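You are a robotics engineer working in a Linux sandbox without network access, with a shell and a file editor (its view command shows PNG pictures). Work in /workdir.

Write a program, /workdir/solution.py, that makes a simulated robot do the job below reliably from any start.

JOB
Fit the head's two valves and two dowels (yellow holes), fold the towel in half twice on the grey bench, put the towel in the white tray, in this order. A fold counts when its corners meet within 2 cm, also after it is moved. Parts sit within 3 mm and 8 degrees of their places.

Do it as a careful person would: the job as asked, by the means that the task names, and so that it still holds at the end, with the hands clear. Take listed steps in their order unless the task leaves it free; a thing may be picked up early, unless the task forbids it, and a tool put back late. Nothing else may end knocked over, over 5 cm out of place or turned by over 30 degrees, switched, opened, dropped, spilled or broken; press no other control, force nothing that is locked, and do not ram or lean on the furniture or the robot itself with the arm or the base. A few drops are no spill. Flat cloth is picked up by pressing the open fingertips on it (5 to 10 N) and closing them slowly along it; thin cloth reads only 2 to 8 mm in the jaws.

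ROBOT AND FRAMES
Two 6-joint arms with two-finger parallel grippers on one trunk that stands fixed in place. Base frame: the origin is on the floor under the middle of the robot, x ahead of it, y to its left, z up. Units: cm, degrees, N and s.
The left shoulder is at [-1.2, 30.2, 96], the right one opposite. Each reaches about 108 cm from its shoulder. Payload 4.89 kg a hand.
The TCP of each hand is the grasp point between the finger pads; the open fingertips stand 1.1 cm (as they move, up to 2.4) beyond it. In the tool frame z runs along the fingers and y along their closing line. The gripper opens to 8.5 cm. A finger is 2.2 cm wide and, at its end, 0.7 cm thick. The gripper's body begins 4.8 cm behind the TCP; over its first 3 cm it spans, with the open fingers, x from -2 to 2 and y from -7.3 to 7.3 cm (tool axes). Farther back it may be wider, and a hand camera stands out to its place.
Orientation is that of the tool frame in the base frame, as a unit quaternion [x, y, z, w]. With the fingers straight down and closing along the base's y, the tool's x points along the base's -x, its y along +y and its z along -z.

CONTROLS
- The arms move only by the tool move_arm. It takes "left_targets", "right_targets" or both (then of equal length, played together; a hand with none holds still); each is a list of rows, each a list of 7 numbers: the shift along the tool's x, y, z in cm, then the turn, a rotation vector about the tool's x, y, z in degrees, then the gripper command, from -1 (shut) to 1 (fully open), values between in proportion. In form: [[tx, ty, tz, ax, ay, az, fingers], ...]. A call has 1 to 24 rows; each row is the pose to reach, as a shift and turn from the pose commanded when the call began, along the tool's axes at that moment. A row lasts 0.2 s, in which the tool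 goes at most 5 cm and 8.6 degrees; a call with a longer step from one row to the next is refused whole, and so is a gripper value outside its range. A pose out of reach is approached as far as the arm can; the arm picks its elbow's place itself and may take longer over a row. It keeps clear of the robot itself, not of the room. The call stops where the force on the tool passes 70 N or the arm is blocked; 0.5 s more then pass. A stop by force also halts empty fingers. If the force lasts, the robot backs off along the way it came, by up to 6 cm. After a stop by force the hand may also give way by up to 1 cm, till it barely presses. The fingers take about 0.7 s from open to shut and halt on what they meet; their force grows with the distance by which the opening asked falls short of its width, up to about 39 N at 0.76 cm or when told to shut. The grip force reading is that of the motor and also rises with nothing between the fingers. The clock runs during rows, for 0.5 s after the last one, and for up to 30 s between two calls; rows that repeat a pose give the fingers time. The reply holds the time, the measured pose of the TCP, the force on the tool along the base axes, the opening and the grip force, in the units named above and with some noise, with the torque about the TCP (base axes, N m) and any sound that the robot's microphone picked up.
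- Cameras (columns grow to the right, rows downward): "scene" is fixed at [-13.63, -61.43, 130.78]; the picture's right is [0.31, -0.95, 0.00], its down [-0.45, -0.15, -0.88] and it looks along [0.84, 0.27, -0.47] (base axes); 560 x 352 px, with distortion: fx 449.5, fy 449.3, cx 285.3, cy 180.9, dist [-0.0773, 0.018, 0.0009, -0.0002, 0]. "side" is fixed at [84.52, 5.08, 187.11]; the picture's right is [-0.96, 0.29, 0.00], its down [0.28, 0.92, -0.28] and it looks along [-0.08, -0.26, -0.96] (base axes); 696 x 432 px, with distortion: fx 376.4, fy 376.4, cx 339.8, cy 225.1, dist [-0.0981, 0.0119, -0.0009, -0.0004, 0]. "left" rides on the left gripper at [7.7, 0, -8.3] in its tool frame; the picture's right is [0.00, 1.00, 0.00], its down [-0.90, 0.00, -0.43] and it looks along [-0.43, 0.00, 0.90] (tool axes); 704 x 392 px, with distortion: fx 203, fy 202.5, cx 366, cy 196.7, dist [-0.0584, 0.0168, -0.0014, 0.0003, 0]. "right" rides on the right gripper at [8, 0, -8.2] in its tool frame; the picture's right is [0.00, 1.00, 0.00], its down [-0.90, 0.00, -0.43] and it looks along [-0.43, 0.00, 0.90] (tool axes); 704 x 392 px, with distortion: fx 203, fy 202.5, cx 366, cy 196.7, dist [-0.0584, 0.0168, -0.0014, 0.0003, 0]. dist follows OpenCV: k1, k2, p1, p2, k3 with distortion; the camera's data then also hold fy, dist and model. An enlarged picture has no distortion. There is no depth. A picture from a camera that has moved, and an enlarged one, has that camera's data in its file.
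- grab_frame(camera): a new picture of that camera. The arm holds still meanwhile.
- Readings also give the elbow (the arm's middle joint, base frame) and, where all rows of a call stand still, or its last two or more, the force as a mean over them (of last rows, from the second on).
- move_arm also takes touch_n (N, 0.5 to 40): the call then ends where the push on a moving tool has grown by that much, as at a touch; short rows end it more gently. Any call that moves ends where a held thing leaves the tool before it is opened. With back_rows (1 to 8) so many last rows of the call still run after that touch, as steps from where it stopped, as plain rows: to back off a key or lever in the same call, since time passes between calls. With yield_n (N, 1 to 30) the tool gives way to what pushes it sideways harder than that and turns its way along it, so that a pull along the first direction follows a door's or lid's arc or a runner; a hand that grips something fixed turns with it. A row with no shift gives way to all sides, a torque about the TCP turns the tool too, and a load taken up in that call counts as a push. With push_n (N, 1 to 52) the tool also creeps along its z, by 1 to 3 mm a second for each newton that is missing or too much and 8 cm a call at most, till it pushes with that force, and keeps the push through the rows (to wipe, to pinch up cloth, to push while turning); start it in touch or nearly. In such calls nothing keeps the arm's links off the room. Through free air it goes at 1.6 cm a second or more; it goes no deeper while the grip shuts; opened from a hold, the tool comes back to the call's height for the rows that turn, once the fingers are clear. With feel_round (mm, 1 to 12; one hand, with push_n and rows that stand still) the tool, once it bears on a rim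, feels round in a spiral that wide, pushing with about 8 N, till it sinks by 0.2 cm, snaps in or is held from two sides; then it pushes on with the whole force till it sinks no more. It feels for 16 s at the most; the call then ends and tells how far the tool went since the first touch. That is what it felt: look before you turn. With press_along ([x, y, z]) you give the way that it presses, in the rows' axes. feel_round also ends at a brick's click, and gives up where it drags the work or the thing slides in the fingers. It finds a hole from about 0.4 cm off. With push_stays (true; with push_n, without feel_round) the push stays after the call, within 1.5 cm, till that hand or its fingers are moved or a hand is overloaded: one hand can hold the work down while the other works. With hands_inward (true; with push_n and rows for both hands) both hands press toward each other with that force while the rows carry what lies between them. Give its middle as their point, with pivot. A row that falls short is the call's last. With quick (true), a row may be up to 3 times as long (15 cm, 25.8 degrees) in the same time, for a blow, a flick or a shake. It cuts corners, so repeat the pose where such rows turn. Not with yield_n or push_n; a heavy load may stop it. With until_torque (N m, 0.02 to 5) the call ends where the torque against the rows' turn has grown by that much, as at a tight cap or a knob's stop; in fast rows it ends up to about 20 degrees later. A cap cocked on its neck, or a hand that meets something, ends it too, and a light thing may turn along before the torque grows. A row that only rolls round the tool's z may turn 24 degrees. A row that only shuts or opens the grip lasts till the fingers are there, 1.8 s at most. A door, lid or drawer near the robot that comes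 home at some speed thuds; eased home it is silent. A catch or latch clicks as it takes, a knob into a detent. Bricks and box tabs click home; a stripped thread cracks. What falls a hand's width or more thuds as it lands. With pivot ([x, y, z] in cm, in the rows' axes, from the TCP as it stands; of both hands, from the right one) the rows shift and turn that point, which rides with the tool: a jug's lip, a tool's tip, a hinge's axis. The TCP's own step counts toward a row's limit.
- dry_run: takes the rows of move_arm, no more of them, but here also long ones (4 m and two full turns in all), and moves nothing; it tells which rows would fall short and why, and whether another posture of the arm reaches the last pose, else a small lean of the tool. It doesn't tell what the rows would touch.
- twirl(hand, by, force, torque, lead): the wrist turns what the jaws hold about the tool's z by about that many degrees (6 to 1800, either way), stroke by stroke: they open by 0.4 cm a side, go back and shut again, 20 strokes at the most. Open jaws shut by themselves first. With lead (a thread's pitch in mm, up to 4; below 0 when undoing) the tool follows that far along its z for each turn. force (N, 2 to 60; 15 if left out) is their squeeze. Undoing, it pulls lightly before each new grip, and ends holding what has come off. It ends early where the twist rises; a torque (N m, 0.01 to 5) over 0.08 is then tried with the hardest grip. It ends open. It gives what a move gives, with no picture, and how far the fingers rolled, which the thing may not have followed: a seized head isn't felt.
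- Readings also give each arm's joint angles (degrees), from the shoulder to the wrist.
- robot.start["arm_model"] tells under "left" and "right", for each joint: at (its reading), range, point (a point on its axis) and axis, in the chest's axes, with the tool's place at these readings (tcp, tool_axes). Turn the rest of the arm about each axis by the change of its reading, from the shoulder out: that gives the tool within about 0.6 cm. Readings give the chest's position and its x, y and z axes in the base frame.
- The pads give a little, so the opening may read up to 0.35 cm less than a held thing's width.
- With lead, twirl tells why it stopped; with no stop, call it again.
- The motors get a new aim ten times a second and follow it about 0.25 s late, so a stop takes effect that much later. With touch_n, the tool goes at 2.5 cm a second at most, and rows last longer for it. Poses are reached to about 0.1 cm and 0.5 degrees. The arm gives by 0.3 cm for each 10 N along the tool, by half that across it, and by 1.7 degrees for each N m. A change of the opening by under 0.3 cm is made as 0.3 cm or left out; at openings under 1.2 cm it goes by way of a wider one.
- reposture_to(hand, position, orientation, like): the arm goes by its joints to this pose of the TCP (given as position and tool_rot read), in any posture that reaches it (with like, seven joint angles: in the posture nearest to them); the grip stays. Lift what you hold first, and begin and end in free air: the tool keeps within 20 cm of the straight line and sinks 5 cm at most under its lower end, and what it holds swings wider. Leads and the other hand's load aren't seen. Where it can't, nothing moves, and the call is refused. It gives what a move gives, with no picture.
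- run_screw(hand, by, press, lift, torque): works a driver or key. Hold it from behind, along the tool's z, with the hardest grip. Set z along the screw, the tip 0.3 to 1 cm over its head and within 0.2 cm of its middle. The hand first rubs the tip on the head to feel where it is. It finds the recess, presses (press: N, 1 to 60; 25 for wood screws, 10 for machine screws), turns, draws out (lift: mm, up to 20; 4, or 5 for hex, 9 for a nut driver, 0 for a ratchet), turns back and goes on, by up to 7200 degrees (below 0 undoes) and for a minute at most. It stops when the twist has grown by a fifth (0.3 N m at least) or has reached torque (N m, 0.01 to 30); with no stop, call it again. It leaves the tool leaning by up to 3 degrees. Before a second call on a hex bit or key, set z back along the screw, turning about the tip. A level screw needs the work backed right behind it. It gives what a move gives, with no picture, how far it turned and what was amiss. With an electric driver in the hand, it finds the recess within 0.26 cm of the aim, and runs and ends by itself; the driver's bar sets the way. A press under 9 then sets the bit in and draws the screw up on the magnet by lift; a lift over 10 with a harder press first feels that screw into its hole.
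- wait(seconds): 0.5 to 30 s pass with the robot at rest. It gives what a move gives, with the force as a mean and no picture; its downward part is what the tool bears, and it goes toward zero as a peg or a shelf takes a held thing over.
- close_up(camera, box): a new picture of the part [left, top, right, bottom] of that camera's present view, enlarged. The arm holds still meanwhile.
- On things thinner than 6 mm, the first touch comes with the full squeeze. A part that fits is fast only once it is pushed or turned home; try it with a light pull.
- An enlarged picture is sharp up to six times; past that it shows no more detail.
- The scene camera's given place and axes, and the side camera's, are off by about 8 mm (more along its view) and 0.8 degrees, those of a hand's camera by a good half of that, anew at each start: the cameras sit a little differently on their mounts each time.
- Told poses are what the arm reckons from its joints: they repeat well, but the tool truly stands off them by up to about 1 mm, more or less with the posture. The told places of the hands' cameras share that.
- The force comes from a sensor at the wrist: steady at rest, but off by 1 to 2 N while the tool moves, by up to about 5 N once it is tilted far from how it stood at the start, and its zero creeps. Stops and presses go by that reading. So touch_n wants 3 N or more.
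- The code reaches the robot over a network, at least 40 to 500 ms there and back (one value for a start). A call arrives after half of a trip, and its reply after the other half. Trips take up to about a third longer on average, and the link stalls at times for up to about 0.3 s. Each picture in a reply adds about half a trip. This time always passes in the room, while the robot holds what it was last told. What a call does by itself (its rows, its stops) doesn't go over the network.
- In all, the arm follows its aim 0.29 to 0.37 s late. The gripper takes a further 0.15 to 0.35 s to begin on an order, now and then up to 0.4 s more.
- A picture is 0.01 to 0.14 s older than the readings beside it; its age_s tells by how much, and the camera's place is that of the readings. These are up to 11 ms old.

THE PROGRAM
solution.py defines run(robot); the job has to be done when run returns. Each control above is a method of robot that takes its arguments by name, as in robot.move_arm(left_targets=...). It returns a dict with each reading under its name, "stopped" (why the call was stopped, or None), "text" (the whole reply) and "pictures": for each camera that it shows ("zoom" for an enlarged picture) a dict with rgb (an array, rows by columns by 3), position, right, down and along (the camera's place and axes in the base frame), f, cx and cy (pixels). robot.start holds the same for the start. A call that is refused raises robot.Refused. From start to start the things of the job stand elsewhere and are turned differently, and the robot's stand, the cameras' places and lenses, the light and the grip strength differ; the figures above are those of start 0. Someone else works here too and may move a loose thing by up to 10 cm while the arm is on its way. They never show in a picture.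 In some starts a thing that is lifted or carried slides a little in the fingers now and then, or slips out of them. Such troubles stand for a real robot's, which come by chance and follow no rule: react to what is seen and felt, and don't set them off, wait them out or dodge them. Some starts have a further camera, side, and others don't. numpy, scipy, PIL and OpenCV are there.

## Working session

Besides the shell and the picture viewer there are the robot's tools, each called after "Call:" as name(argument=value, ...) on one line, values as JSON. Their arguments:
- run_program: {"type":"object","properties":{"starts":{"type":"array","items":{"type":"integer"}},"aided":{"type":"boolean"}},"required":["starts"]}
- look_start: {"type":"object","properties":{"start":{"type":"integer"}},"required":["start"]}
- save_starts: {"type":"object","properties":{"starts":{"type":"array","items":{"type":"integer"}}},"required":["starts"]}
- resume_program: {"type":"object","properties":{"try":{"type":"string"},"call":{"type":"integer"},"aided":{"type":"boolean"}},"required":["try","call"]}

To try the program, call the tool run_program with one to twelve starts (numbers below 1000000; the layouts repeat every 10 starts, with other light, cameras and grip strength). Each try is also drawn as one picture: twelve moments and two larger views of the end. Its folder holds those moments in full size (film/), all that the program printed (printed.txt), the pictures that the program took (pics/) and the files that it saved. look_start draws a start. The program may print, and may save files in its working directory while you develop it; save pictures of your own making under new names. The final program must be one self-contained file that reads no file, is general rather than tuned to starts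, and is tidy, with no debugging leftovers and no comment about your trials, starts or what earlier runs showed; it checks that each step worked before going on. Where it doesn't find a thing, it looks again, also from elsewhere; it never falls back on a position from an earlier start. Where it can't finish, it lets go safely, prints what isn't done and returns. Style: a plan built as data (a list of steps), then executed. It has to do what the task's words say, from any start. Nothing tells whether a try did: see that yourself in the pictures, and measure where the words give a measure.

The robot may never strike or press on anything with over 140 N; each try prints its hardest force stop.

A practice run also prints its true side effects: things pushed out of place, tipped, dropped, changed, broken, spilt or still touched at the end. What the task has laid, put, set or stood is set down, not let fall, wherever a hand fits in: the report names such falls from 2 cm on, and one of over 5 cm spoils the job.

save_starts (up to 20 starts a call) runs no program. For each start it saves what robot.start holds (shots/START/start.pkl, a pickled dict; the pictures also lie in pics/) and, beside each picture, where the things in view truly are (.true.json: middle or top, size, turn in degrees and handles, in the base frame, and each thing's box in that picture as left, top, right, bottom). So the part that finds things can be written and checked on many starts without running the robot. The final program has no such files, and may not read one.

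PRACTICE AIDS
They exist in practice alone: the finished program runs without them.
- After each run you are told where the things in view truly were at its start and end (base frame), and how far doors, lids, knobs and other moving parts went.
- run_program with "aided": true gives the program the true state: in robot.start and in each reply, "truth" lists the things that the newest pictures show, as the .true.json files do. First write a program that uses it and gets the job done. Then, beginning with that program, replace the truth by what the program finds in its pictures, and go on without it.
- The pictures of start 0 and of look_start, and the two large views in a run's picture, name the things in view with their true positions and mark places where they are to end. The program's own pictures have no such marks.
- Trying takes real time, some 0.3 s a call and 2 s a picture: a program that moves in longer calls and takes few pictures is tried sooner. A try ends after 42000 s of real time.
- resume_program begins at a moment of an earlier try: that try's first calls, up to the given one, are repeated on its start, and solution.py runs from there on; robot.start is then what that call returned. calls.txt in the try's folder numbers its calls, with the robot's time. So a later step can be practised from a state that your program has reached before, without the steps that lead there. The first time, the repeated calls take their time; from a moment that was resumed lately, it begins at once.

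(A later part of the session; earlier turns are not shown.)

```bash
cd /workdir && wc -l src/*.py && cat build.sh
```

```text
  114 src/10_geometry.py
  135 src/20_arm.py
   74 src/30_view.py
  215 src/40_rig.py
  124 src/50_head.py
   79 src/52_boxes.py
  148 src/54_parts.py
  124 src/56_scene.py
  332 src/60_fitting.py
   91 src/70_cloth.py
  163 src/80_folding.py
  228 src/84_towel.py
   43 src/90_plan.py
 1870 total
#!/bin/sh
# build.sh        -> final program;  build.sh eN -> experiment with hooks
cd /workdir
if [ -z "$1" ]; then cat src/*.py > solution.py; else cat src/*.py dev/dbg.py dev/common.py dev/$1.py > solution.py; fi
python3 -m py_compile solution.py
```

```bash
cd /workdir && cat src/10_geometry.py src/20_arm.py src/30_view.py
```

```text
"""Fits two valves and two dowels into a cylinder head, folds a towel twice and lays it in a tray.

Units are cm, degrees and N. A pose is [x, y, z, lean_x, lean_y, yaw]: the place of the shut
fingertips, how far the fingers point from straight down toward +x and +y, and their roll.
"""
import functools
import itertools
from collections import namedtuple

import cv2
import numpy as np
from scipy import ndimage
from scipy.optimize import least_squares, minimize
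from scipy.spatial.transform import Rotation

# ---------------------------------------------------------------- geometry

LEFT, RIGHT = "left", "right"
UP = np.array([0.0, 0.0, 1.0])
FINGERS_DOWN = np.diag([-1.0, 1.0, -1.0])
TIP = 2.4
FULL_OPENING = 8.53


class Setback(Exception):
    """A step did not work out."""


class Undone(Setback):
    """What the step before has done no longer holds."""


def unit(v):
    v = np.asarray(v, float)
    return v / max(np.linalg.norm(v), 1e-9)


def length(v):
    return float(np.linalg.norm(v))


def cross(a, b):
    return np.array([a[1] * b[2] - a[2] * b[1], a[2] * b[0] - a[0] * b[2], a[0] * b[1] - a[1] * b[0]])


def wrap(angle):
    return (angle + 180.0) % 360.0 - 180.0


def bearing(v):
    return float(np.degrees(np.arctan2(v[1], v[0])))


def heading(angle):
    return np.array([np.cos(np.radians(angle)), np.sin(np.radians(angle)), 0.0])


def turn(rotation_vector):
    return cv2.Rodrigues(np.radians(np.asarray(rotation_vector, float)))[0]


def turn_of(matrix):
    return Rotation.from_matrix(matrix).as_rotvec(degrees=True)


def angle_between(a, b):
    return float(np.degrees(np.arctan2(length(cross(a, b)), np.dot(a, b))))


def at_height(points, z):
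    points = np.asarray(points, float)[..., :2]
    return np.concatenate([points, np.full(points.shape[:-1] + (1,), float(z))], axis=-1)


def make_pose(place, lean=(0.0, 0.0), yaw=0.0):
    return np.array([*place, *lean[:2], yaw], float)


def shifted(pose, shift):
    return np.r_[pose[:3] + shift, pose[3:]]


def axes_of(pose):
    return turn([pose[4], -pose[3], 0.0]) @ turn([0.0, 0.0, pose[5]]) @ FINGERS_DOWN


def pose_from(place, axes):
    along = axes[:, 2]
    lean = unit(along[:2]) * np.degrees(np.arctan2(length(along[:2]), -along[2]))
    upright = turn([-lean[1], lean[0], 0.0]) @ axes
    return make_pose(place, lean, bearing(-upright[:, 0]))


def between(start, end, step, angle):
    """The poses after start up to end, at most step cm and angle degrees apart."""
    change = end - start
    count = max(length(change[:3]) / step, 1.1 * length(change[3:]) / angle, 1.0)
    return np.linspace(start, end, int(np.ceil(count)) + 1)[1:]


def climb(score, start, steps, rounds=200):
    """The values near start at which the score is highest, and that score."""
    start, steps = np.asarray(start, float), np.asarray(steps, float)
    simplex = np.vstack([np.zeros(len(start)), np.eye(len(start))])
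    fit = minimize(lambda v: -score(start + v * steps), simplex[0], method="Nelder-Mead",
                   options={"initial_simplex": simplex, "xatol": 0.03, "fatol": np.inf, "maxfev": rounds})
    return start + fit.x * steps, -fit.fun


def tip_retreat(opening):
    """How far the fingertips stand behind their shut place at this opening."""
    return 5.7 - np.sqrt(5.7 ** 2 - (opening / 2 - 0.6) ** 2)


# ---------------------------------------------------------------- arms and clearance

class Box:
    """An upright box that the arms keep clear of."""

    def __init__(self, middle, size, yaw=0.0):
        self.middle, self.half = np.asarray(middle, float), np.asarray(size, float) / 2
        self.yaw, self.axes = yaw, turn([0.0, 0.0, yaw])

    @classmethod
    def spanning(cls, low, high):
        return cls(np.add(low, high) / 2, np.subtract(high, low))

    def corners(self, margin=0.0):
        signs = np.array(list(itertools.product((-1, 1), repeat=3)))
        return self.middle + (signs * (self.half + margin)) @ self.axes.T

    def edges(self, eye):
        """For each edge of the top, points on it and its direction."""
        corners = self.corners()[[1, 3, 7, 5]]
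        return [(np.linspace(a, b, 22)[2:-2], unit(b - a)) for a, b in zip(corners, np.roll(corners, -1, axis=0))]

    def distance(self, points):
        beyond = np.abs((points - self.middle) @ self.axes) - self.half
        return np.linalg.norm(np.maximum(beyond, 0), axis=-1) + np.minimum(beyond.max(axis=-1), 0)


class Tray(Box):
    """A box that is open at the top."""

    WALL, FLOOR = 0.6, 0.4

    def distance(self, points):
        hollow = Box(self.middle + (50 + self.FLOOR) * UP, 2 * (self.half + [-self.WALL, -self.WALL, 50]), self.yaw)
        return np.maximum(super().distance(points), -hollow.distance(points))


@functools.cache
def hand_spheres(opening):
    """Spheres (x, y, z, radius) that cover the hand, in tool axes from the shut fingertips."""
    end, gap = -tip_retreat(opening), opening / 2
    spheres = [(0, 0, z, 4.6) for z in (-14, -17, -20, -23)] + [(0, 0, -28, 5.8)]
    spheres += [(-4.2, 0, -11.8, 2.6), (-4.2, 0, -13.8, 2.6), (8.2, 0.7, -12.4, 2.8), (8.2, -0.7, -12.4, 2.8)]
    for side in (-1, 1):
        spheres += [(x, side * (gap + 0.35), end - 0.35, 0.4) for x in (-0.75, 0, 0.75)]
        spheres += [(x, side * (gap + 0.65), end - z, 0.7) for x in (-0.5, 0.5) for z in (1.4, 2.4, 3.4)]
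        spheres += [(x * width, side * (gap + y), end - z, 0.7) for x in (-1, 0, 1)
                    for width, y, z in ((1.4, 0.75, 4.45), (0.7, 1.6, 4.7), (0.85, 2.5, 5.1))]
        joint = np.array([0, side * (gap + 2.1), end - 6.5, 1.75])
        knuckle = np.array([0, side * (5.4 + 0.1 * opening), -9.3 - 0.2 * opening, 1.9])
        spheres += [*np.linspace(joint, knuckle, 4), (0, side * 1.5, -9.5, 2.7)]
    return np.array(spheres, float)


class Arm:
    """Kinematics of one arm in its elbow-up, wrist-down posture."""

    def __init__(self, model, chest):
        points, axes = np.array(model["point"]), np.array(model["axis"])
        self.base = points[0] + chest
        self.offset = (points[5] - points[0]) @ axes[1]
        self.forearm_offset = (points[4] - points[0]) @ axes[1]
        self.upper = length(cross(points[3] - points[1], axes[1]))
        self.fore = length(points[4] - points[3])
        self.wrist = abs((points[6] - points[5]) @ axes[5])
        self.hand = abs((np.array(model["tcp"]) - points[5]) @ axes[6]) + TIP
        self.load = np.zeros((0, 4))

    def solve(self, pose):
        """Spheres that cover the arm's links, the roll of the last joint and the arm's bearing."""
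        axes = axes_of(pose)
        centre = pose[:3] - self.hand * axes[:, 2] - self.base
        radius = length(centre[:2])
        if radius < 25:
            return None
        aim = bearing(centre) - np.degrees(np.arcsin(self.offset / radius))
        out, side = heading(aim), heading(aim + 90)
        link = cross(side, axes[:, 2])
        if length(link) < 0.35:
            return None
        link = unit(link)
        wrist = centre + self.wrist * link - self.offset * side
        span = length(wrist)
        if not 25 < span < self.upper + self.fore - 1.0:
            return None
        along = (self.upper ** 2 - self.fore ** 2 + span ** 2) / (2 * span)
        elbow = along * wrist / span + np.sqrt(self.upper ** 2 - along ** 2) * cross(wrist / span, side)
        pitch = (np.arctan2((wrist - elbow) @ -UP, (wrist - elbow) @ out) + np.arctan2(link @ -UP, link @ -out))
        if link @ out > 0.5 or np.degrees(pitch) > 179:
            return None
        inward = np.sign(self.offset) * side
        spheres = [(*(p + self.forearm_offset * side), 5.0) for p in np.linspace(elbow, wrist, 8)]
        spheres += [(*(wrist - 0.5 * inward), 5.1), (*(wrist + 7 * inward), 5.0), (*elbow, 8.0)]
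        spheres += [(*(centre + k * link), 5.3) for k in (5.0, self.wrist + 1.5)]
        spheres = np.array(spheres) + [*self.base, 0.0]
        roll = np.degrees(np.arctan2(link @ axes[:, 1], link @ axes[:, 0]))
        return spheres, roll, aim

    def unwound(self, pose):
        """The same pose, with the yaw that lies within the last joint's range."""
        solved = self.solve(pose)
        if solved is None:
            return pose
        near = solved[1] + solved[2]
        return np.r_[pose[:5], near + wrap(pose[5] - near)]

    def spheres(self, pose, opening):
        """Spheres that cover the hand, its load and the arm, or None where the pose is out of reach."""
        solved = self.solve(pose)
        if solved is None or abs(solved[1]) > 168 or abs(pose[5] - solved[1] - solved[2]) > 120:
            return None
        hand = np.vstack([hand_spheres(round(opening, 1)), self.load])
        hand[:, :3] = pose[:3] + hand[:, :3] @ axes_of(pose).T
        return np.vstack([hand, solved[0]])

    def clearance(self, pose, opening, obstacles):
        """The least room to spare, of which parts far from the fingertips need more."""
        spheres = self.spheres(pose, opening)
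        if spheres is None:
            return -100.0
        radii = spheres[:, 3] + np.minimum(0.025 * np.linalg.norm(spheres[:, :3] - pose[:3], axis=1), 0.6)
        return min(float((thing.distance(spheres[:, :3]) - radii).min()) for thing in obstacles)


class Spheres:
    """An obstacle that is made up of spheres."""

    def __init__(self, spheres):
        self.spheres = np.asarray(spheres, float)

    def distance(self, points):
        apart = np.linalg.norm(points[..., None, :] - self.spheres[:, :3], axis=-1)
        return (apart - self.spheres[:, 3]).min(axis=-1)


# ---------------------------------------------------------------- pictures

class View:
    """A picture with its camera; mount is the camera's shift and turn from its told place."""

    def __init__(self, picture, mount=np.zeros(6), hidden=()):
        self.picture, self.hidden = picture, hidden
        self.rgb = np.asarray(picture["rgb"])
        left, _, right = np.linalg.svd(np.array([picture[k] for k in ("right", "down", "along")]).T)
        self.place = np.asarray(picture["position"]) + left @ right @ mount[:3]
        self.axes = left @ right @ turn(mount[3:])
        self.focal = np.array([picture["f"], picture.get("fy") or picture["f"]])
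        self.centre = np.array([picture["cx"], picture["cy"]])
        self.dist = np.zeros(5) if picture.get("dist") is None else np.asarray(picture["dist"], float)

    def project(self, points):
        local = (np.asarray(points, float) - self.place) @ self.axes
        depth = np.maximum(local[..., 2], 1e-3)
        x, y = np.clip(local[..., 0] / depth, -9, 9), np.clip(local[..., 1] / depth, -9, 9)
        k1, k2, p1, p2, k3 = self.dist
        r2 = x * x + y * y
        radial = 1 + r2 * (k1 + r2 * (k2 + r2 * k3))
        bent = [x * radial + 2 * p1 * x * y + p2 * (r2 + 2 * x * x),
                y * radial + p1 * (r2 + 2 * y * y) + 2 * p2 * x * y]
        return np.stack(bent, axis=-1) * self.focal + self.centre

    def rays(self, pixels):
        plain = (np.asarray(pixels, float).reshape(-1, 1, 2) - self.centre) / self.focal
        plain = cv2.undistortPoints(plain, np.eye(3), self.dist)[:, 0]
        return at_height(plain, 1.0) @ self.axes.T

    def on_level(self, pixels, z):
        rays = self.rays(pixels)
        return self.place + rays * ((z - self.place[2]) / rays[:, 2:])

    def sample(self, image, points):
        """The image's values where the points show; zero outside of it."""
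        pixels = self.project(points).astype(np.float32)
        grid = pixels.reshape(-1, pixels.shape[-2], 2)
        values = cv2.remap(image, grid[..., 0], grid[..., 1], cv2.INTER_LINEAR)
        return values.reshape(pixels.shape[:-1] + image.shape[2:])

    def smooth(self, sigma):
        return cv2.GaussianBlur(self.rgb.astype(np.float32), (0, 0), sigma)

    def open_part(self):
        """An image that is 1 where the robot is not in the way."""
        mask = np.ones(self.rgb.shape[:2], np.float32)
        for corners in self.hidden:
            if ((corners - self.place) @ self.axes[:, 2]).min() > 0.3:
                pixels = np.clip(self.project(corners), -5000, 5000).astype(np.int32)
                cv2.fillConvexPoly(mask, cv2.convexHull(pixels), 0.0)
        return mask


class Chart:
    """A level grid of places, rows along x and columns along y, with scale cells per cm."""

    def __init__(self, low, high, scale):
        self.low, self.scale = np.asarray(low[:2], float), scale
        xs, ys = (np.arange(low[k], high[k], 1 / scale) for k in (0, 1))
        self.places = np.stack(np.meshgrid(xs, ys, indexing="ij"), axis=-1)

    def draw(self, view, image, z):
        return view.sample(image, at_height(self.places, z))

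    def place(self, cells):
        """The places of cells that are given as (column, row)."""
        return self.low + np.asarray(cells, float)[..., ::-1] / self.scale

    def cell(self, places):
        return ((np.asarray(places, float)[..., :2] - self.low) * self.scale)[..., ::-1]
```

```bash
cd /workdir && cat src/40_rig.py
```

```text
# ---------------------------------------------------------------- the robot

def finger_outlines(opening):
    """Corner sets, in tool axes from the shut fingertips, of what a hand's camera sees of it."""
    end, gap = -tip_retreat(opening), opening / 2
    parts = [list(itertools.product((-2.2, 2.2), (-4.2, 4.2), (-7.0, -9.5)))]
    for side in (-1, 1):
        pad = [(gap - 0.15, end + 0.2), (gap + 0.9, end + 0.2), (gap + 1.5, end - 0.6),
               (gap + 1.6, end - 4.2), (gap - 0.15, end - 4.2)]
        links = [(gap - 0.2, end - 3.7), (gap + 3.3, end - 4.2), (7.3, -9.0), (0.8, -9.0)]
        parts.append([(x, side * y, z) for x in (-1.3, 1.3) for y, z in pad])
        parts.append([(x, side * y, z) for x in (-2.1, 2.1) for y, z in links])
    return [np.array(part, float) for part in parts]


class Rig:
    """The robot's controls in terms of poses in the base frame."""

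    def __init__(self, robot):
        self.robot, self.state = robot, robot.start
        chest = np.array(robot.start["chest position"], float)
        self.arms = {hand: Arm(robot.start["arm_model"][hand], chest) for hand in (LEFT, RIGHT)}
        self.asked = {hand: self.opening(hand) for hand in self.arms}
        self.mounts = {hand: np.zeros(6) for hand in self.arms}
        self.obstacles = {}

    def call(self, control, **arguments):
        reply = getattr(self.robot, control)(**arguments)
        if "left_position" in reply and "right_position" in reply:
            self.state = reply
        return reply

    def tool(self, hand):
        axes = Rotation.from_quat(self.state[hand + "_tool_rot"]).as_matrix()
        return np.array(self.state[hand + "_position"], float), axes

    def pose(self, hand):
        tcp, axes = self.tool(hand)
        return self.arms[hand].unwound(pose_from(tcp + TIP * axes[:, 2], axes))

    def opening(self, hand):
        return float(self.state[hand + "_opening"])

    def force(self, hand):
        return np.array(self.state[hand + "_contact_force"], float)

    def row(self, hand, pose, opening):
        tcp, axes = self.tool(hand)
        goal = axes_of(pose)
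        shift = axes.T @ (pose[:3] - TIP * goal[:, 2] - tcp)
        fingers = np.clip(2 * opening / FULL_OPENING - 1, -1, 1)
        return [round(float(v), 4) for v in (*shift, *turn_of(axes.T @ goal), fingers)]

    def play(self, paths, openings=None, **options):
        """Runs through one pose a row, for one hand or both. Tells why it stopped early, or None."""
        count = len(next(iter(paths.values())))
        calls = -(-count // 22)
        for part in np.array_split(np.arange(count), calls):
            targets = {}
            for hand, path in paths.items():
                widths = (openings or {}).get(hand, [self.asked[hand]] * count)
                targets[hand + "_targets"] = [self.row(hand, path[k], widths[k]) for k in part]
                self.asked[hand] = widths[part[-1]]
            reply = self.call("move_arm", **targets, **options)
            stopped = reply["stopped"] or next((key for key in reply if "out of reach" in key), None)
            if stopped:
                return stopped
        return None

    def move(self, hand, *poses, step=4.0, angle=8.0, opening=None, **options):
        """Goes straight from pose to pose."""
        if opening is not None:
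            self.asked[hand] = opening
        stations = [self.pose(hand)] + [self.arms[hand].unwound(pose) for pose in poses]
        path = np.vstack([between(a, b, step, angle) for a, b in zip(stations, stations[1:])])
        return self.play({hand: path}, **options)

    def move_both(self, goals, step=3.0, angle=8.0, **options):
        """Takes the hands through their lists of poses in step with each other."""
        paths = {hand: [self.pose(hand)] for hand in goals}
        for poses in zip(*goals.values()):
            ends = {hand: self.arms[hand].unwound(pose) for hand, pose in zip(goals, poses)}
            count = max(len(between(paths[hand][-1], ends[hand], step, angle)) for hand in goals)
            for hand, path in paths.items():
                path.extend(np.linspace(path[-1], ends[hand], count + 1)[1:])
        return self.play({hand: path[1:] for hand, path in paths.items()}, **options)

    def shift(self, hand, by, **options):
        return self.move(hand, shifted(self.pose(hand), np.asarray(by, float)), **options)

    def grip(self, hand, opening, rows=1, **options):
        """Sets the opening in so many even steps and tells what it then reads."""
        widths = [*np.linspace(self.opening(hand), opening, rows + 1)[1:], opening]
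        self.play({hand: [self.pose(hand)] * len(widths)}, {hand: widths}, **options)
        return self.opening(hand)

    def stand(self, hand, rows, **options):
        return self.play({hand: [self.pose(hand)] * rows}, **options)

    def surroundings(self, hand, without=()):
        """All that this hand and its arm keep clear of, the other arm included."""
        things = [thing for name, thing in self.obstacles.items() if name not in without]
        other = LEFT if hand == RIGHT else RIGHT
        spheres = self.arms[other].spheres(self.pose(other), self.opening(other))
        if spheres is not None and other not in without:
            things.append(Spheres(spheres + [0, 0, 0, 0.5]))
        return things

    def clearance(self, hand, pose, opening, without=()):
        arm = self.arms[hand]
        return arm.clearance(arm.unwound(pose), opening, self.surroundings(hand, without))

    def route(self, hand, goal, opening):
        """The shortest of some simple ways to the goal that keeps clear of everything."""
        arm, things = self.arms[hand], self.surroundings(hand)
        start, goal = self.pose(hand), arm.unwound(goal)
        margins = [min(arm.clearance(pose, opening, things) - 0.2, 2.0) for pose in (start, goal)]
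        if margins[1] < -0.2:
            raise Setback(f"the {hand} hand has no room at {np.round(goal[:3])}")

        def is_clear(a, b):
            for pose in between(a, b, 2.0, 6.0):
                needed = min(2.0, *(margin + 0.1 * length(pose[:2] - end[:2])
                                    for margin, end in zip(margins, (start, goal))))
                if arm.clearance(pose, opening, things) < needed:
                    return False
            return True

        def withdrawn(pose, rise, inward=0.0, leaning=1.0):
            hub = np.array([62.0, arm.base[1] if hand == RIGHT else 5.0, pose[2]])
            return make_pose(pose[:3] + rise * UP + inward * (hub - pose[:3]), leaning * pose[3:5], pose[5])

        ways = [[goal]]
        for manner in itertools.product((0, 5, 12, 22), (0.0, 0.25, 0.6, 1.0), (1.0, 0.0)):
            first, last = withdrawn(start, *manner), withdrawn(goal, *manner)
            ways += [[first, goal], [last, goal], [(first + last) / 2, goal], [first, last, goal]]
            ways.append([withdrawn(start, manner[0]), first, last, withdrawn(goal, manner[0]), goal])
        ways.sort(key=lambda way: sum(length(b[:3] - a[:3]) + 1 for a, b in zip([start] + way, way)))
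        for way in ways:
            if all(is_clear(a, b) for a, b in zip([start] + way, way)):
                return way
        raise Setback(f"the {hand} hand has no clear way to {np.round(goal[:3])}")

    def travel(self, hand, goal, opening=None, **options):
        """Goes to a pose through free air."""
        widest = max(self.opening(hand), opening or 0.0)
        stopped = self.move(hand, *self.route(hand, goal, widest), opening=opening, **options)
        if stopped or length(self.pose(hand)[:3] - goal[:3]) > 1.0:
            raise Setback(f"the {hand} hand did not arrive ({stopped or 'out of reach'})")

    def view(self, camera, picture):
        hidden = []
        cube = np.array(list(itertools.product((-0.85, 0.85), repeat=3)))
        for hand, arm in self.arms.items():
            pose, opening = self.pose(hand), self.opening(hand)
            spheres = arm.spheres(pose, opening)
            if hand == camera:
                hidden += [pose[:3] + part @ axes_of(pose).T for part in finger_outlines(opening)]
            elif spheres is not None:
                hidden += [sphere[:3] + sphere[3] * cube for sphere in spheres]
        return View(picture, self.mounts.get(camera, np.zeros(6)), hidden)

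    def look(self, camera):
        return self.view(camera, self.call("grab_frame", camera=camera)["pictures"][camera])

    def lens(self, hand, pose):
        """The view, without a new picture, that a hand's camera has at a pose."""
        start, picture = self.robot.start, dict(self.robot.start["pictures"][hand])
        axes = axes_of(pose)
        change = axes @ Rotation.from_quat(start[hand + "_tool_rot"]).as_matrix().T
        offset = np.subtract(picture["position"], start[hand + "_position"])
        picture.update({k: change @ picture[k] for k in ("right", "down", "along")})
        picture["position"] = pose[:3] - TIP * axes[:, 2] + change @ offset
        return View(picture, self.mounts[hand])

    def zoom(self, hand, place, radius):
        """An enlarged picture of what lies within the radius of a place."""
        lens = self.lens(hand, self.pose(hand))
        pixels = lens.project(place + radius * np.vstack([lens.axes.T, -lens.axes.T]))
        size = np.array(lens.rgb.shape[1::-1])
        low = np.clip(pixels.min(axis=0), 0, size - 40)
        high = np.clip(pixels.max(axis=0), low + 40, size)
        reply = self.call("close_up", camera=hand, box=[int(v) for v in (*low, *high)])
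        return self.view(hand, reply["pictures"]["zoom"])

    def facing(self, hand, place, distance, lean, yaw, off_axis=(0.0, 0.0)):
        """The pose at which a hand's camera has the place at this distance and off its axis."""
        lens = self.lens(hand, make_pose((0, 0, 0), lean, yaw))
        return make_pose(place - lens.place - distance * lens.axes @ unit([*off_axis, 1.0]), lean, yaw)

    def inspect(self, hand, points, distance, wish, unlike=(), rise=0.25):
        """An enlarged picture of the points, from where they are in sight along about the wished way."""
        place = points.mean(axis=0)
        choices = []
        for lean_x, lean_y, yaw in itertools.product(range(-15, 46, 10), range(-35, 36, 10), range(-120, 121, 30)):
            pose = self.facing(hand, place, distance, (lean_x, lean_y), yaw, (0.0, -rise))
            eye = self.lens(hand, pose).place
            way = unit(place - eye)
            sight = points[:, None] - np.arange(1.5, 13, 0.8)[:, None] * way
            hidden = np.any([thing.distance(sight) < 0.1 for thing in self.obstacles.values()
                             if isinstance(thing, Box)], axis=(0, 2)).mean()
            alike = sum(max(0.0, 0.5 - length(way - unit(place - view.place))) for view in unlike)
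            effort = 0.002 * length(pose[3:] - self.pose(hand)[3:])
            choices.append((length(way - unit(wish)) + 2 * hidden + 2 * alike + effort, pose))
        self.travel(hand, self.first_free(hand, choices, self.opening(hand), 1.2))
        return self.zoom(hand, place, np.linalg.norm(points - place, axis=1).max() + 1.5)

    def first_free(self, hand, choices, opening, room):
        """Of pairs of cost and pose, the cheapest pose that has this much room."""
        for _, pose in sorted(choices, key=lambda choice: choice[0]):
            if self.clearance(hand, pose, opening) > room:
                return pose
        raise Setback(f"the {hand} hand has no room")
```

```bash
cd /workdir && cat src/70_cloth.py src/80_folding.py
```

```text
# ---------------------------------------------------------------- finding the towel

TOWEL_LENGTH, TOWEL_WIDTH = 41.2, 29.4
CLOTH = BENCH + 0.2
Corner = namedtuple("Corner", "index tip inward reach")


def fit_line(points):
    """A point on the line through some level points, and its direction from the first to the last."""
    *way, x, y = cv2.fitLine(points[:, :2].astype(np.float32), cv2.DIST_L1, 0, 0.01, 0.01)[:, 0]
    way = at_height(way, 0.0)
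    return np.array([x, y, points[0, 2]]), way * np.sign(way @ (points[-1] - points[0]))


def meeting(first, second):
    """The point in which two level lines meet."""
    return first[0] + first[1] * cross(second[0] - first[0], second[1])[2] / cross(first[1], second[1])[2]


class Outline:
    """The towel as views show it on a level: points on its outline, anticlockwise, and how rough it looks."""

    PER_CM = 4

    def __init__(self, views, level=CLOTH):
        self.chart = chart = Chart(BENCH_LOW - [8, 0], BENCH_HIGH + [0, 2], 8)
        blue = np.array([chart.draw(view, blueness(view), level) for view in views])
        self.mask = ndimage.binary_opening((blue.min(axis=0) > -0.1) & (blue.max(axis=0) > 0.1), iterations=2)
        lines = outlines(self.mask, 20 * chart.scale)
        if not lines:
            raise Setback("the towel is not to be seen")
        line = ndimage.gaussian_filter1d(chart.place(lines[0]), 1.5, axis=0, mode="wrap")
        self.area = cv2.contourArea(line.astype(np.float32), oriented=True)
        run = np.r_[0, np.cumsum(np.linalg.norm(np.diff(line, axis=0), axis=1))]
        even = np.arange(0, run[-1], 1 / self.PER_CM)
        self.points = at_height(np.transpose([np.interp(even, run, values) for values in line.T]), level)
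        self.middle = self.points.mean(axis=0)
        slopes = []
        for view in views:
            shade = chart.draw(view, np.log(view.smooth(0.6) + 12), level)
            slopes.append(np.mean([ndimage.gaussian_gradient_magnitude(shade[..., k], 1.5) for k in range(3)], axis=0))
        slope = chart.scale * np.average(slopes, axis=0, weights=ndimage.minimum_filter(blue > 0.9, (1, 7, 7)) + 1e-4)
        self.slope = np.where(self.mask, slope, 1.0)

    def stretch(self, index, start, end):
        """The outline's points from start to end, in cm after a point of it."""
        return self.points[(index + np.arange(int(start * self.PER_CM), int(end * self.PER_CM) + 1)) % len(self.points)]

    def run(self, first, second, way):
        """How far it is along the outline from one corner to another, anticlockwise (1) or clockwise (-1)."""
        return way * (second.index - first.index) % len(self.points) / self.PER_CM

    def extreme(self, toward):
        return self.points[np.argmax(self.points @ heading(toward))]

    def quadrangle(self):
        """The four corners of a folded towel, anticlockwise from the near left one."""
        yaw = wrap(4 * cv2.minAreaRect(self.points[:, :2].astype(np.float32))[2]) / 4
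        ends = [np.argmax(self.points @ heading(yaw + angle)) for angle in (135, 225, 315, 45)]
        runs = (np.roll(ends, -1) - ends) % len(self.points) / self.PER_CM
        sides = [fit_line(self.stretch(end, 0.05 * run, 0.95 * run + 0.25)) for end, run in zip(ends, runs)]
        return np.array([meeting(sides[k - 1], sides[k]) for k in range(4)])

    def still_in(self, view):
        """Whether a later view shows cloth wherever this outline has it."""
        marks = self.chart.draw(view, blueness(view), self.middle[2])[ndimage.binary_erosion(self.mask, iterations=8)]
        note("still", None, (marks < -0.5).sum() / 64, (marks > 0.5).sum() / 64)
        return (marks < -0.5).sum() < 12 * self.chart.scale ** 2

    def roughness(self, places):
        cells = self.chart.cell(np.reshape(places, (-1, 3))).T[::-1]
        return np.minimum(ndimage.map_coordinates(self.slope, cells, order=1, cval=1.0), 1.0)

    def corners(self):
        """The square corners, each with how far the cloth lies flat from it, the flattest first."""
        ahead, behind = (np.roll(self.points, way * 2 * self.PER_CM, axis=0) - self.points for way in (-1, 1))
        bend = np.degrees(np.arctan2(np.cross(ahead, behind)[:, 2], -(ahead * behind).sum(axis=1)))
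        found = []
        for index in np.flatnonzero((bend > 55) & (bend == ndimage.maximum_filter1d(bend, 17, mode="wrap"))):
            before, after = fit_line(self.stretch(index, -4, -0.75)), fit_line(self.stretch(index, 0.75, 4))
            if abs(angle_between(before[1], after[1]) - 90) > 20:
                continue
            tip, inward = meeting(before, after), bearing(after[1] - before[1])
            ways = np.array([heading(inward + angle) for angle in range(-24, 25, 4)])
            reach = next(reach for reach in np.arange(2.0, 99.0, 0.25)
                         if self.roughness(tip + reach * ways).mean() > 0.22)
            if length(tip - self.points[index]) < 0.8:
                found.append(Corner(index, tip, inward, reach))
        return sorted(found, key=lambda corner: -corner.reach)



# ---------------------------------------------------------------- handling cloth

FRONT = BENCH_LOW[0]
SIDES = {RIGHT: -1, LEFT: 1}
PINCH_OPENING, PINCH_INSET, PINCH_HEM = 4.0, 2.8, 5.7
EDGE_GAP = 0.45
TAKING_LEAN, LAYING_LEAN, TOED_IN = 58, 55, 98
WRIST_STEPS = np.array([*itertools.product((0, -5, 5, -12, 12), (0, -5, 5, -12, 12), (0,)),
                        *itertools.product((0, -8, 8), (0,), (-12, 12))], float)


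def pinch_poses(rig, spots, opening, twists):
    """The most upright poses in which the hands pinch with a level closing line, or None.

    Each spot is a place and the bearing, across the closing line, on which the camera is wished.
    """
    options = []
    for hand, (place, outward) in spots.items():
        arm, things, found = rig.arms[hand], rig.surroundings(hand, ["bench", *spots]), []
        for twist, pitch in itertools.product(twists, range(-35, 36, 5)):
            pose = arm.unwound(make_pose(place, pitch * heading(outward + twist), outward + twist - 180))
            if (all(arm.clearance(shifted(pose, rise * UP), opening, things) > 1.0 for rise in (0.0, 8.0))
                    and arm.clearance(shifted(pose, 2.0 * UP), opening, [ROOM["bench"]]) > 1.2):
                cost = pitch ** 2 + (0.3 * wrap(2 * twist)) ** 2 + 200 * (abs(twist) > 90)
                found.append((cost, pose, arm.spheres(pose, opening)))
        options.append(found)
    for choice in sorted(itertools.product(*options), key=lambda choice: sum(option[0] for option in choice)):
        first, last = choice[0][2], choice[-1][2]
        if first is last or (Spheres(first).distance(last[:, :3]) - last[:, 3]).min() > 3.0:
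            return {hand: option[1] for hand, option in zip(spots, choice)}
    return None


def check_hold(rig, hand):
    if rig.opening(hand) < 0.07:
        raise Setback(f"the {hand} hand has no hold of the towel")


def press_on(rig, outline, poses, opening):
    """Sets the open fingertips on the towel at these poses."""
    low = {hand: shifted(pose, 1.1 * abs(axes_of(pose)[2, 0]) * UP + (tip_retreat(opening) - 1.2) * axes_of(pose)[:, 2])
           for hand, pose in poses.items()}
    for hand in sorted(poses, key=lambda hand: -poses[hand][0]):
        rig.travel(hand, shifted(low[hand], 5.0 * UP), opening=opening)
    if RIGHT in poses and not outline.still_in(rig.look(RIGHT)):
        raise Setback("the towel has moved")
    rig.move_both({hand: [pose] for hand, pose in low.items()}, step=0.5, touch_n=5)
    rig.play({hand: [rig.pose(hand)] * 7 for hand in poses}, push_n=7)


def pinch_up(rig, outline, poses):
    """Presses the open fingertips on the cloth and closes them slowly."""
    press_on(rig, outline, poses, PINCH_OPENING)
    note("pressed", None, *[(h, rig.pose(h)[2] + tip_retreat(PINCH_OPENING), rig.force(h)) for h in poses])
    widths = np.linspace(PINCH_OPENING, 0.0, 5)[1:]
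    rig.play({hand: [rig.pose(hand)] * len(widths) for hand in poses}, dict.fromkeys(poses, widths), push_n=7)
    note("pinched", None, *[(h, rig.pose(h)[2], rig.force(h), rig.opening(h)) for h in poses])


def slide(rig, outline, place, goals, by):
    """Slides the towel under the right hand's fingertips from a place to the goals, turning it on the first leg."""
    def poses(yaw):
        return [make_pose(at_height(spot, CLOTH - tip_retreat(FULL_OPENING)), yaw=yaw + by * (spot is not place))
                for spot in (place, *goals)]

    for yaw in sorted(range(-150, 151, 15), key=lambda yaw: abs(wrap(2 * (yaw + by - 90))) + 0.2 * abs(yaw + by / 2)):
        if all(rig.arms[RIGHT].clearance(pose, FULL_OPENING, rig.surroundings(RIGHT, ["bench"])) > 1.0
               for pose in poses(yaw)):
            break
    else:
        raise Setback("the right hand has no room to slide the towel")
    press_on(rig, outline, {RIGHT: make_pose(at_height(place, CLOTH), yaw=yaw)}, FULL_OPENING)
    for pose in poses(yaw)[1:]:
        rig.move(RIGHT, np.r_[pose[:2], rig.pose(RIGHT)[2], pose[3:]], step=1.0, angle=6, push_n=8)
    above = shifted(rig.pose(RIGHT), 4 * UP)
    if rig.move(RIGHT, above):
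        rig.move(RIGHT, above)


def edge_pose(place, opening, lean, yaw):
    """The pose for a grip on an edge from the front, with the lower fingertip at the place."""
    pose = make_pose(place, lean * heading(yaw - 90 * np.sign(yaw)), yaw)
    _, across, along = axes_of(pose).T
    return shifted(pose, tip_retreat(opening) * along + opening / 2 * np.sign(across[2]) * across)


def take_overhang(rig, sides):
    """Scoops up the cloth that juts over the bench's front edge, each hand at its y and yaw, and shuts the jaws."""
    def poses(gap, z, opening):
        return {hand: edge_pose((FRONT - gap, y, z), opening, TAKING_LEAN, yaw) for hand, (y, yaw) in sides.items()}

    for hand, pose in poses(4.5, BENCH - 2.5, 7.0).items():
        rig.travel(hand, pose, opening=7.0)
    way = [poses(EDGE_GAP, BENCH - 2.5, 7.0), poses(EDGE_GAP, BENCH - 0.1, 7.0)]
    rig.move_both({hand: [pose[hand] for pose in way] for hand in sides}, step=1.0)
    widths = [*np.linspace(7.0, 0.0, 8)[1:], 0.0, 0.0, 0.0]
    rig.play({hand: [poses(EDGE_GAP, BENCH + 0.1, width)[hand] for width in widths] for hand in sides},
             dict.fromkeys(sides, widths))
    note("taken", None, *[(h, rig.force(h), rig.opening(h)) for h in sides])


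class Grasp:
    """Both hands on an edge of the towel.

    A station is [x, y, z, ahead, span]: the place between the fingertips, the bearing that has the
    left hand on its left and the right hand on its right, and how far the hands are apart.
    """

    def __init__(self, rig, poses=None):
        self.rig, self.poses = rig, poses or {hand: rig.pose(hand) for hand in SIDES}
        left, right = self.poses[LEFT][:3], self.poses[RIGHT][:3]
        self.station = np.array([*(left + right) / 2, wrap(bearing(left - right) - 90), length((left - right)[:2])])

    def leaning(self, hand, poses, lean):
        """The hand's pose, changed a little if it then leans more nearly as wished or has more room."""
        rig = self.rig
        things = rig.surroundings(hand, ["bench", *poses])
        for other in poses.keys() - {hand}:
            spheres = rig.arms[other].spheres(poses[other], 2.0)
            things += [] if spheres is None else [Spheres(spheres)]
        choices = poses[hand] + np.pad(WRIST_STEPS, ((0, 0), (3, 0)))
        rooms = np.array([rig.arms[hand].clearance(pose, 2.0, things) for pose in choices])
        best = np.argmin(3 * np.exp(-rooms / 2) + 0.008 * np.hypot(choices[:, 3] - lean, choices[:, 4])
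                         + 0.02 * np.abs(WRIST_STEPS[:, 2]))
        return choices[best], rooms[best]

    def plan(self, stations, lean=0.0):
        """The hands' poses along the stations, or None where they have no room."""
        poses, last, path = dict(self.poses), self.station, []
        for end in stations:
            count = int(np.ceil(max(length((end - last)[[0, 1, 2, 4]]) / 3, abs(end[3] - last[3]) / 10, 1)))
            for station in np.linspace(last, end, count + 1)[1:]:
                for hand, side in SIDES.items():
                    yaw = poses[hand][5] + station[3] - last[3]
                    yaw += np.clip(wrap(2 * (station[3] + 90 - yaw)) / 2, -6, 6)
                    place = station[:3] + side * station[4] / 2 * heading(station[3] + 90)
                    poses[hand] = make_pose(place, poses[hand][3:5], yaw)
                for hand in SIDES:
                    poses[hand], room = self.leaning(hand, poses, lean)
                    if room < 0.8:
                        note("no room", None, hand, poses, room)
                        return None
                path.append(dict(poses))
                last = station
        return path

    def go(self, *stations, lean=0.0, step=1.5, **options):
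        path = self.plan(stations, lean)
        if path is None:
            raise Setback("the hands have no room to carry the towel")
        self.follow(*path, step=step + 0.01, **options)

    def follow(self, *path, **options):
        self.rig.move_both({hand: [poses[hand] for poses in path] for hand in SIDES}, **options)
        self.__init__(self.rig)
        note("at", None, self.station, *[(h, self.poses[h][3:].round(), self.rig.opening(h)) for h in SIDES])
        for hand in SIDES:
            check_hold(self.rig, hand)

    def open(self, opening):
        self.rig.play({hand: [self.rig.pose(hand)] for hand in SIDES}, dict.fromkeys(SIDES, [opening]))
```

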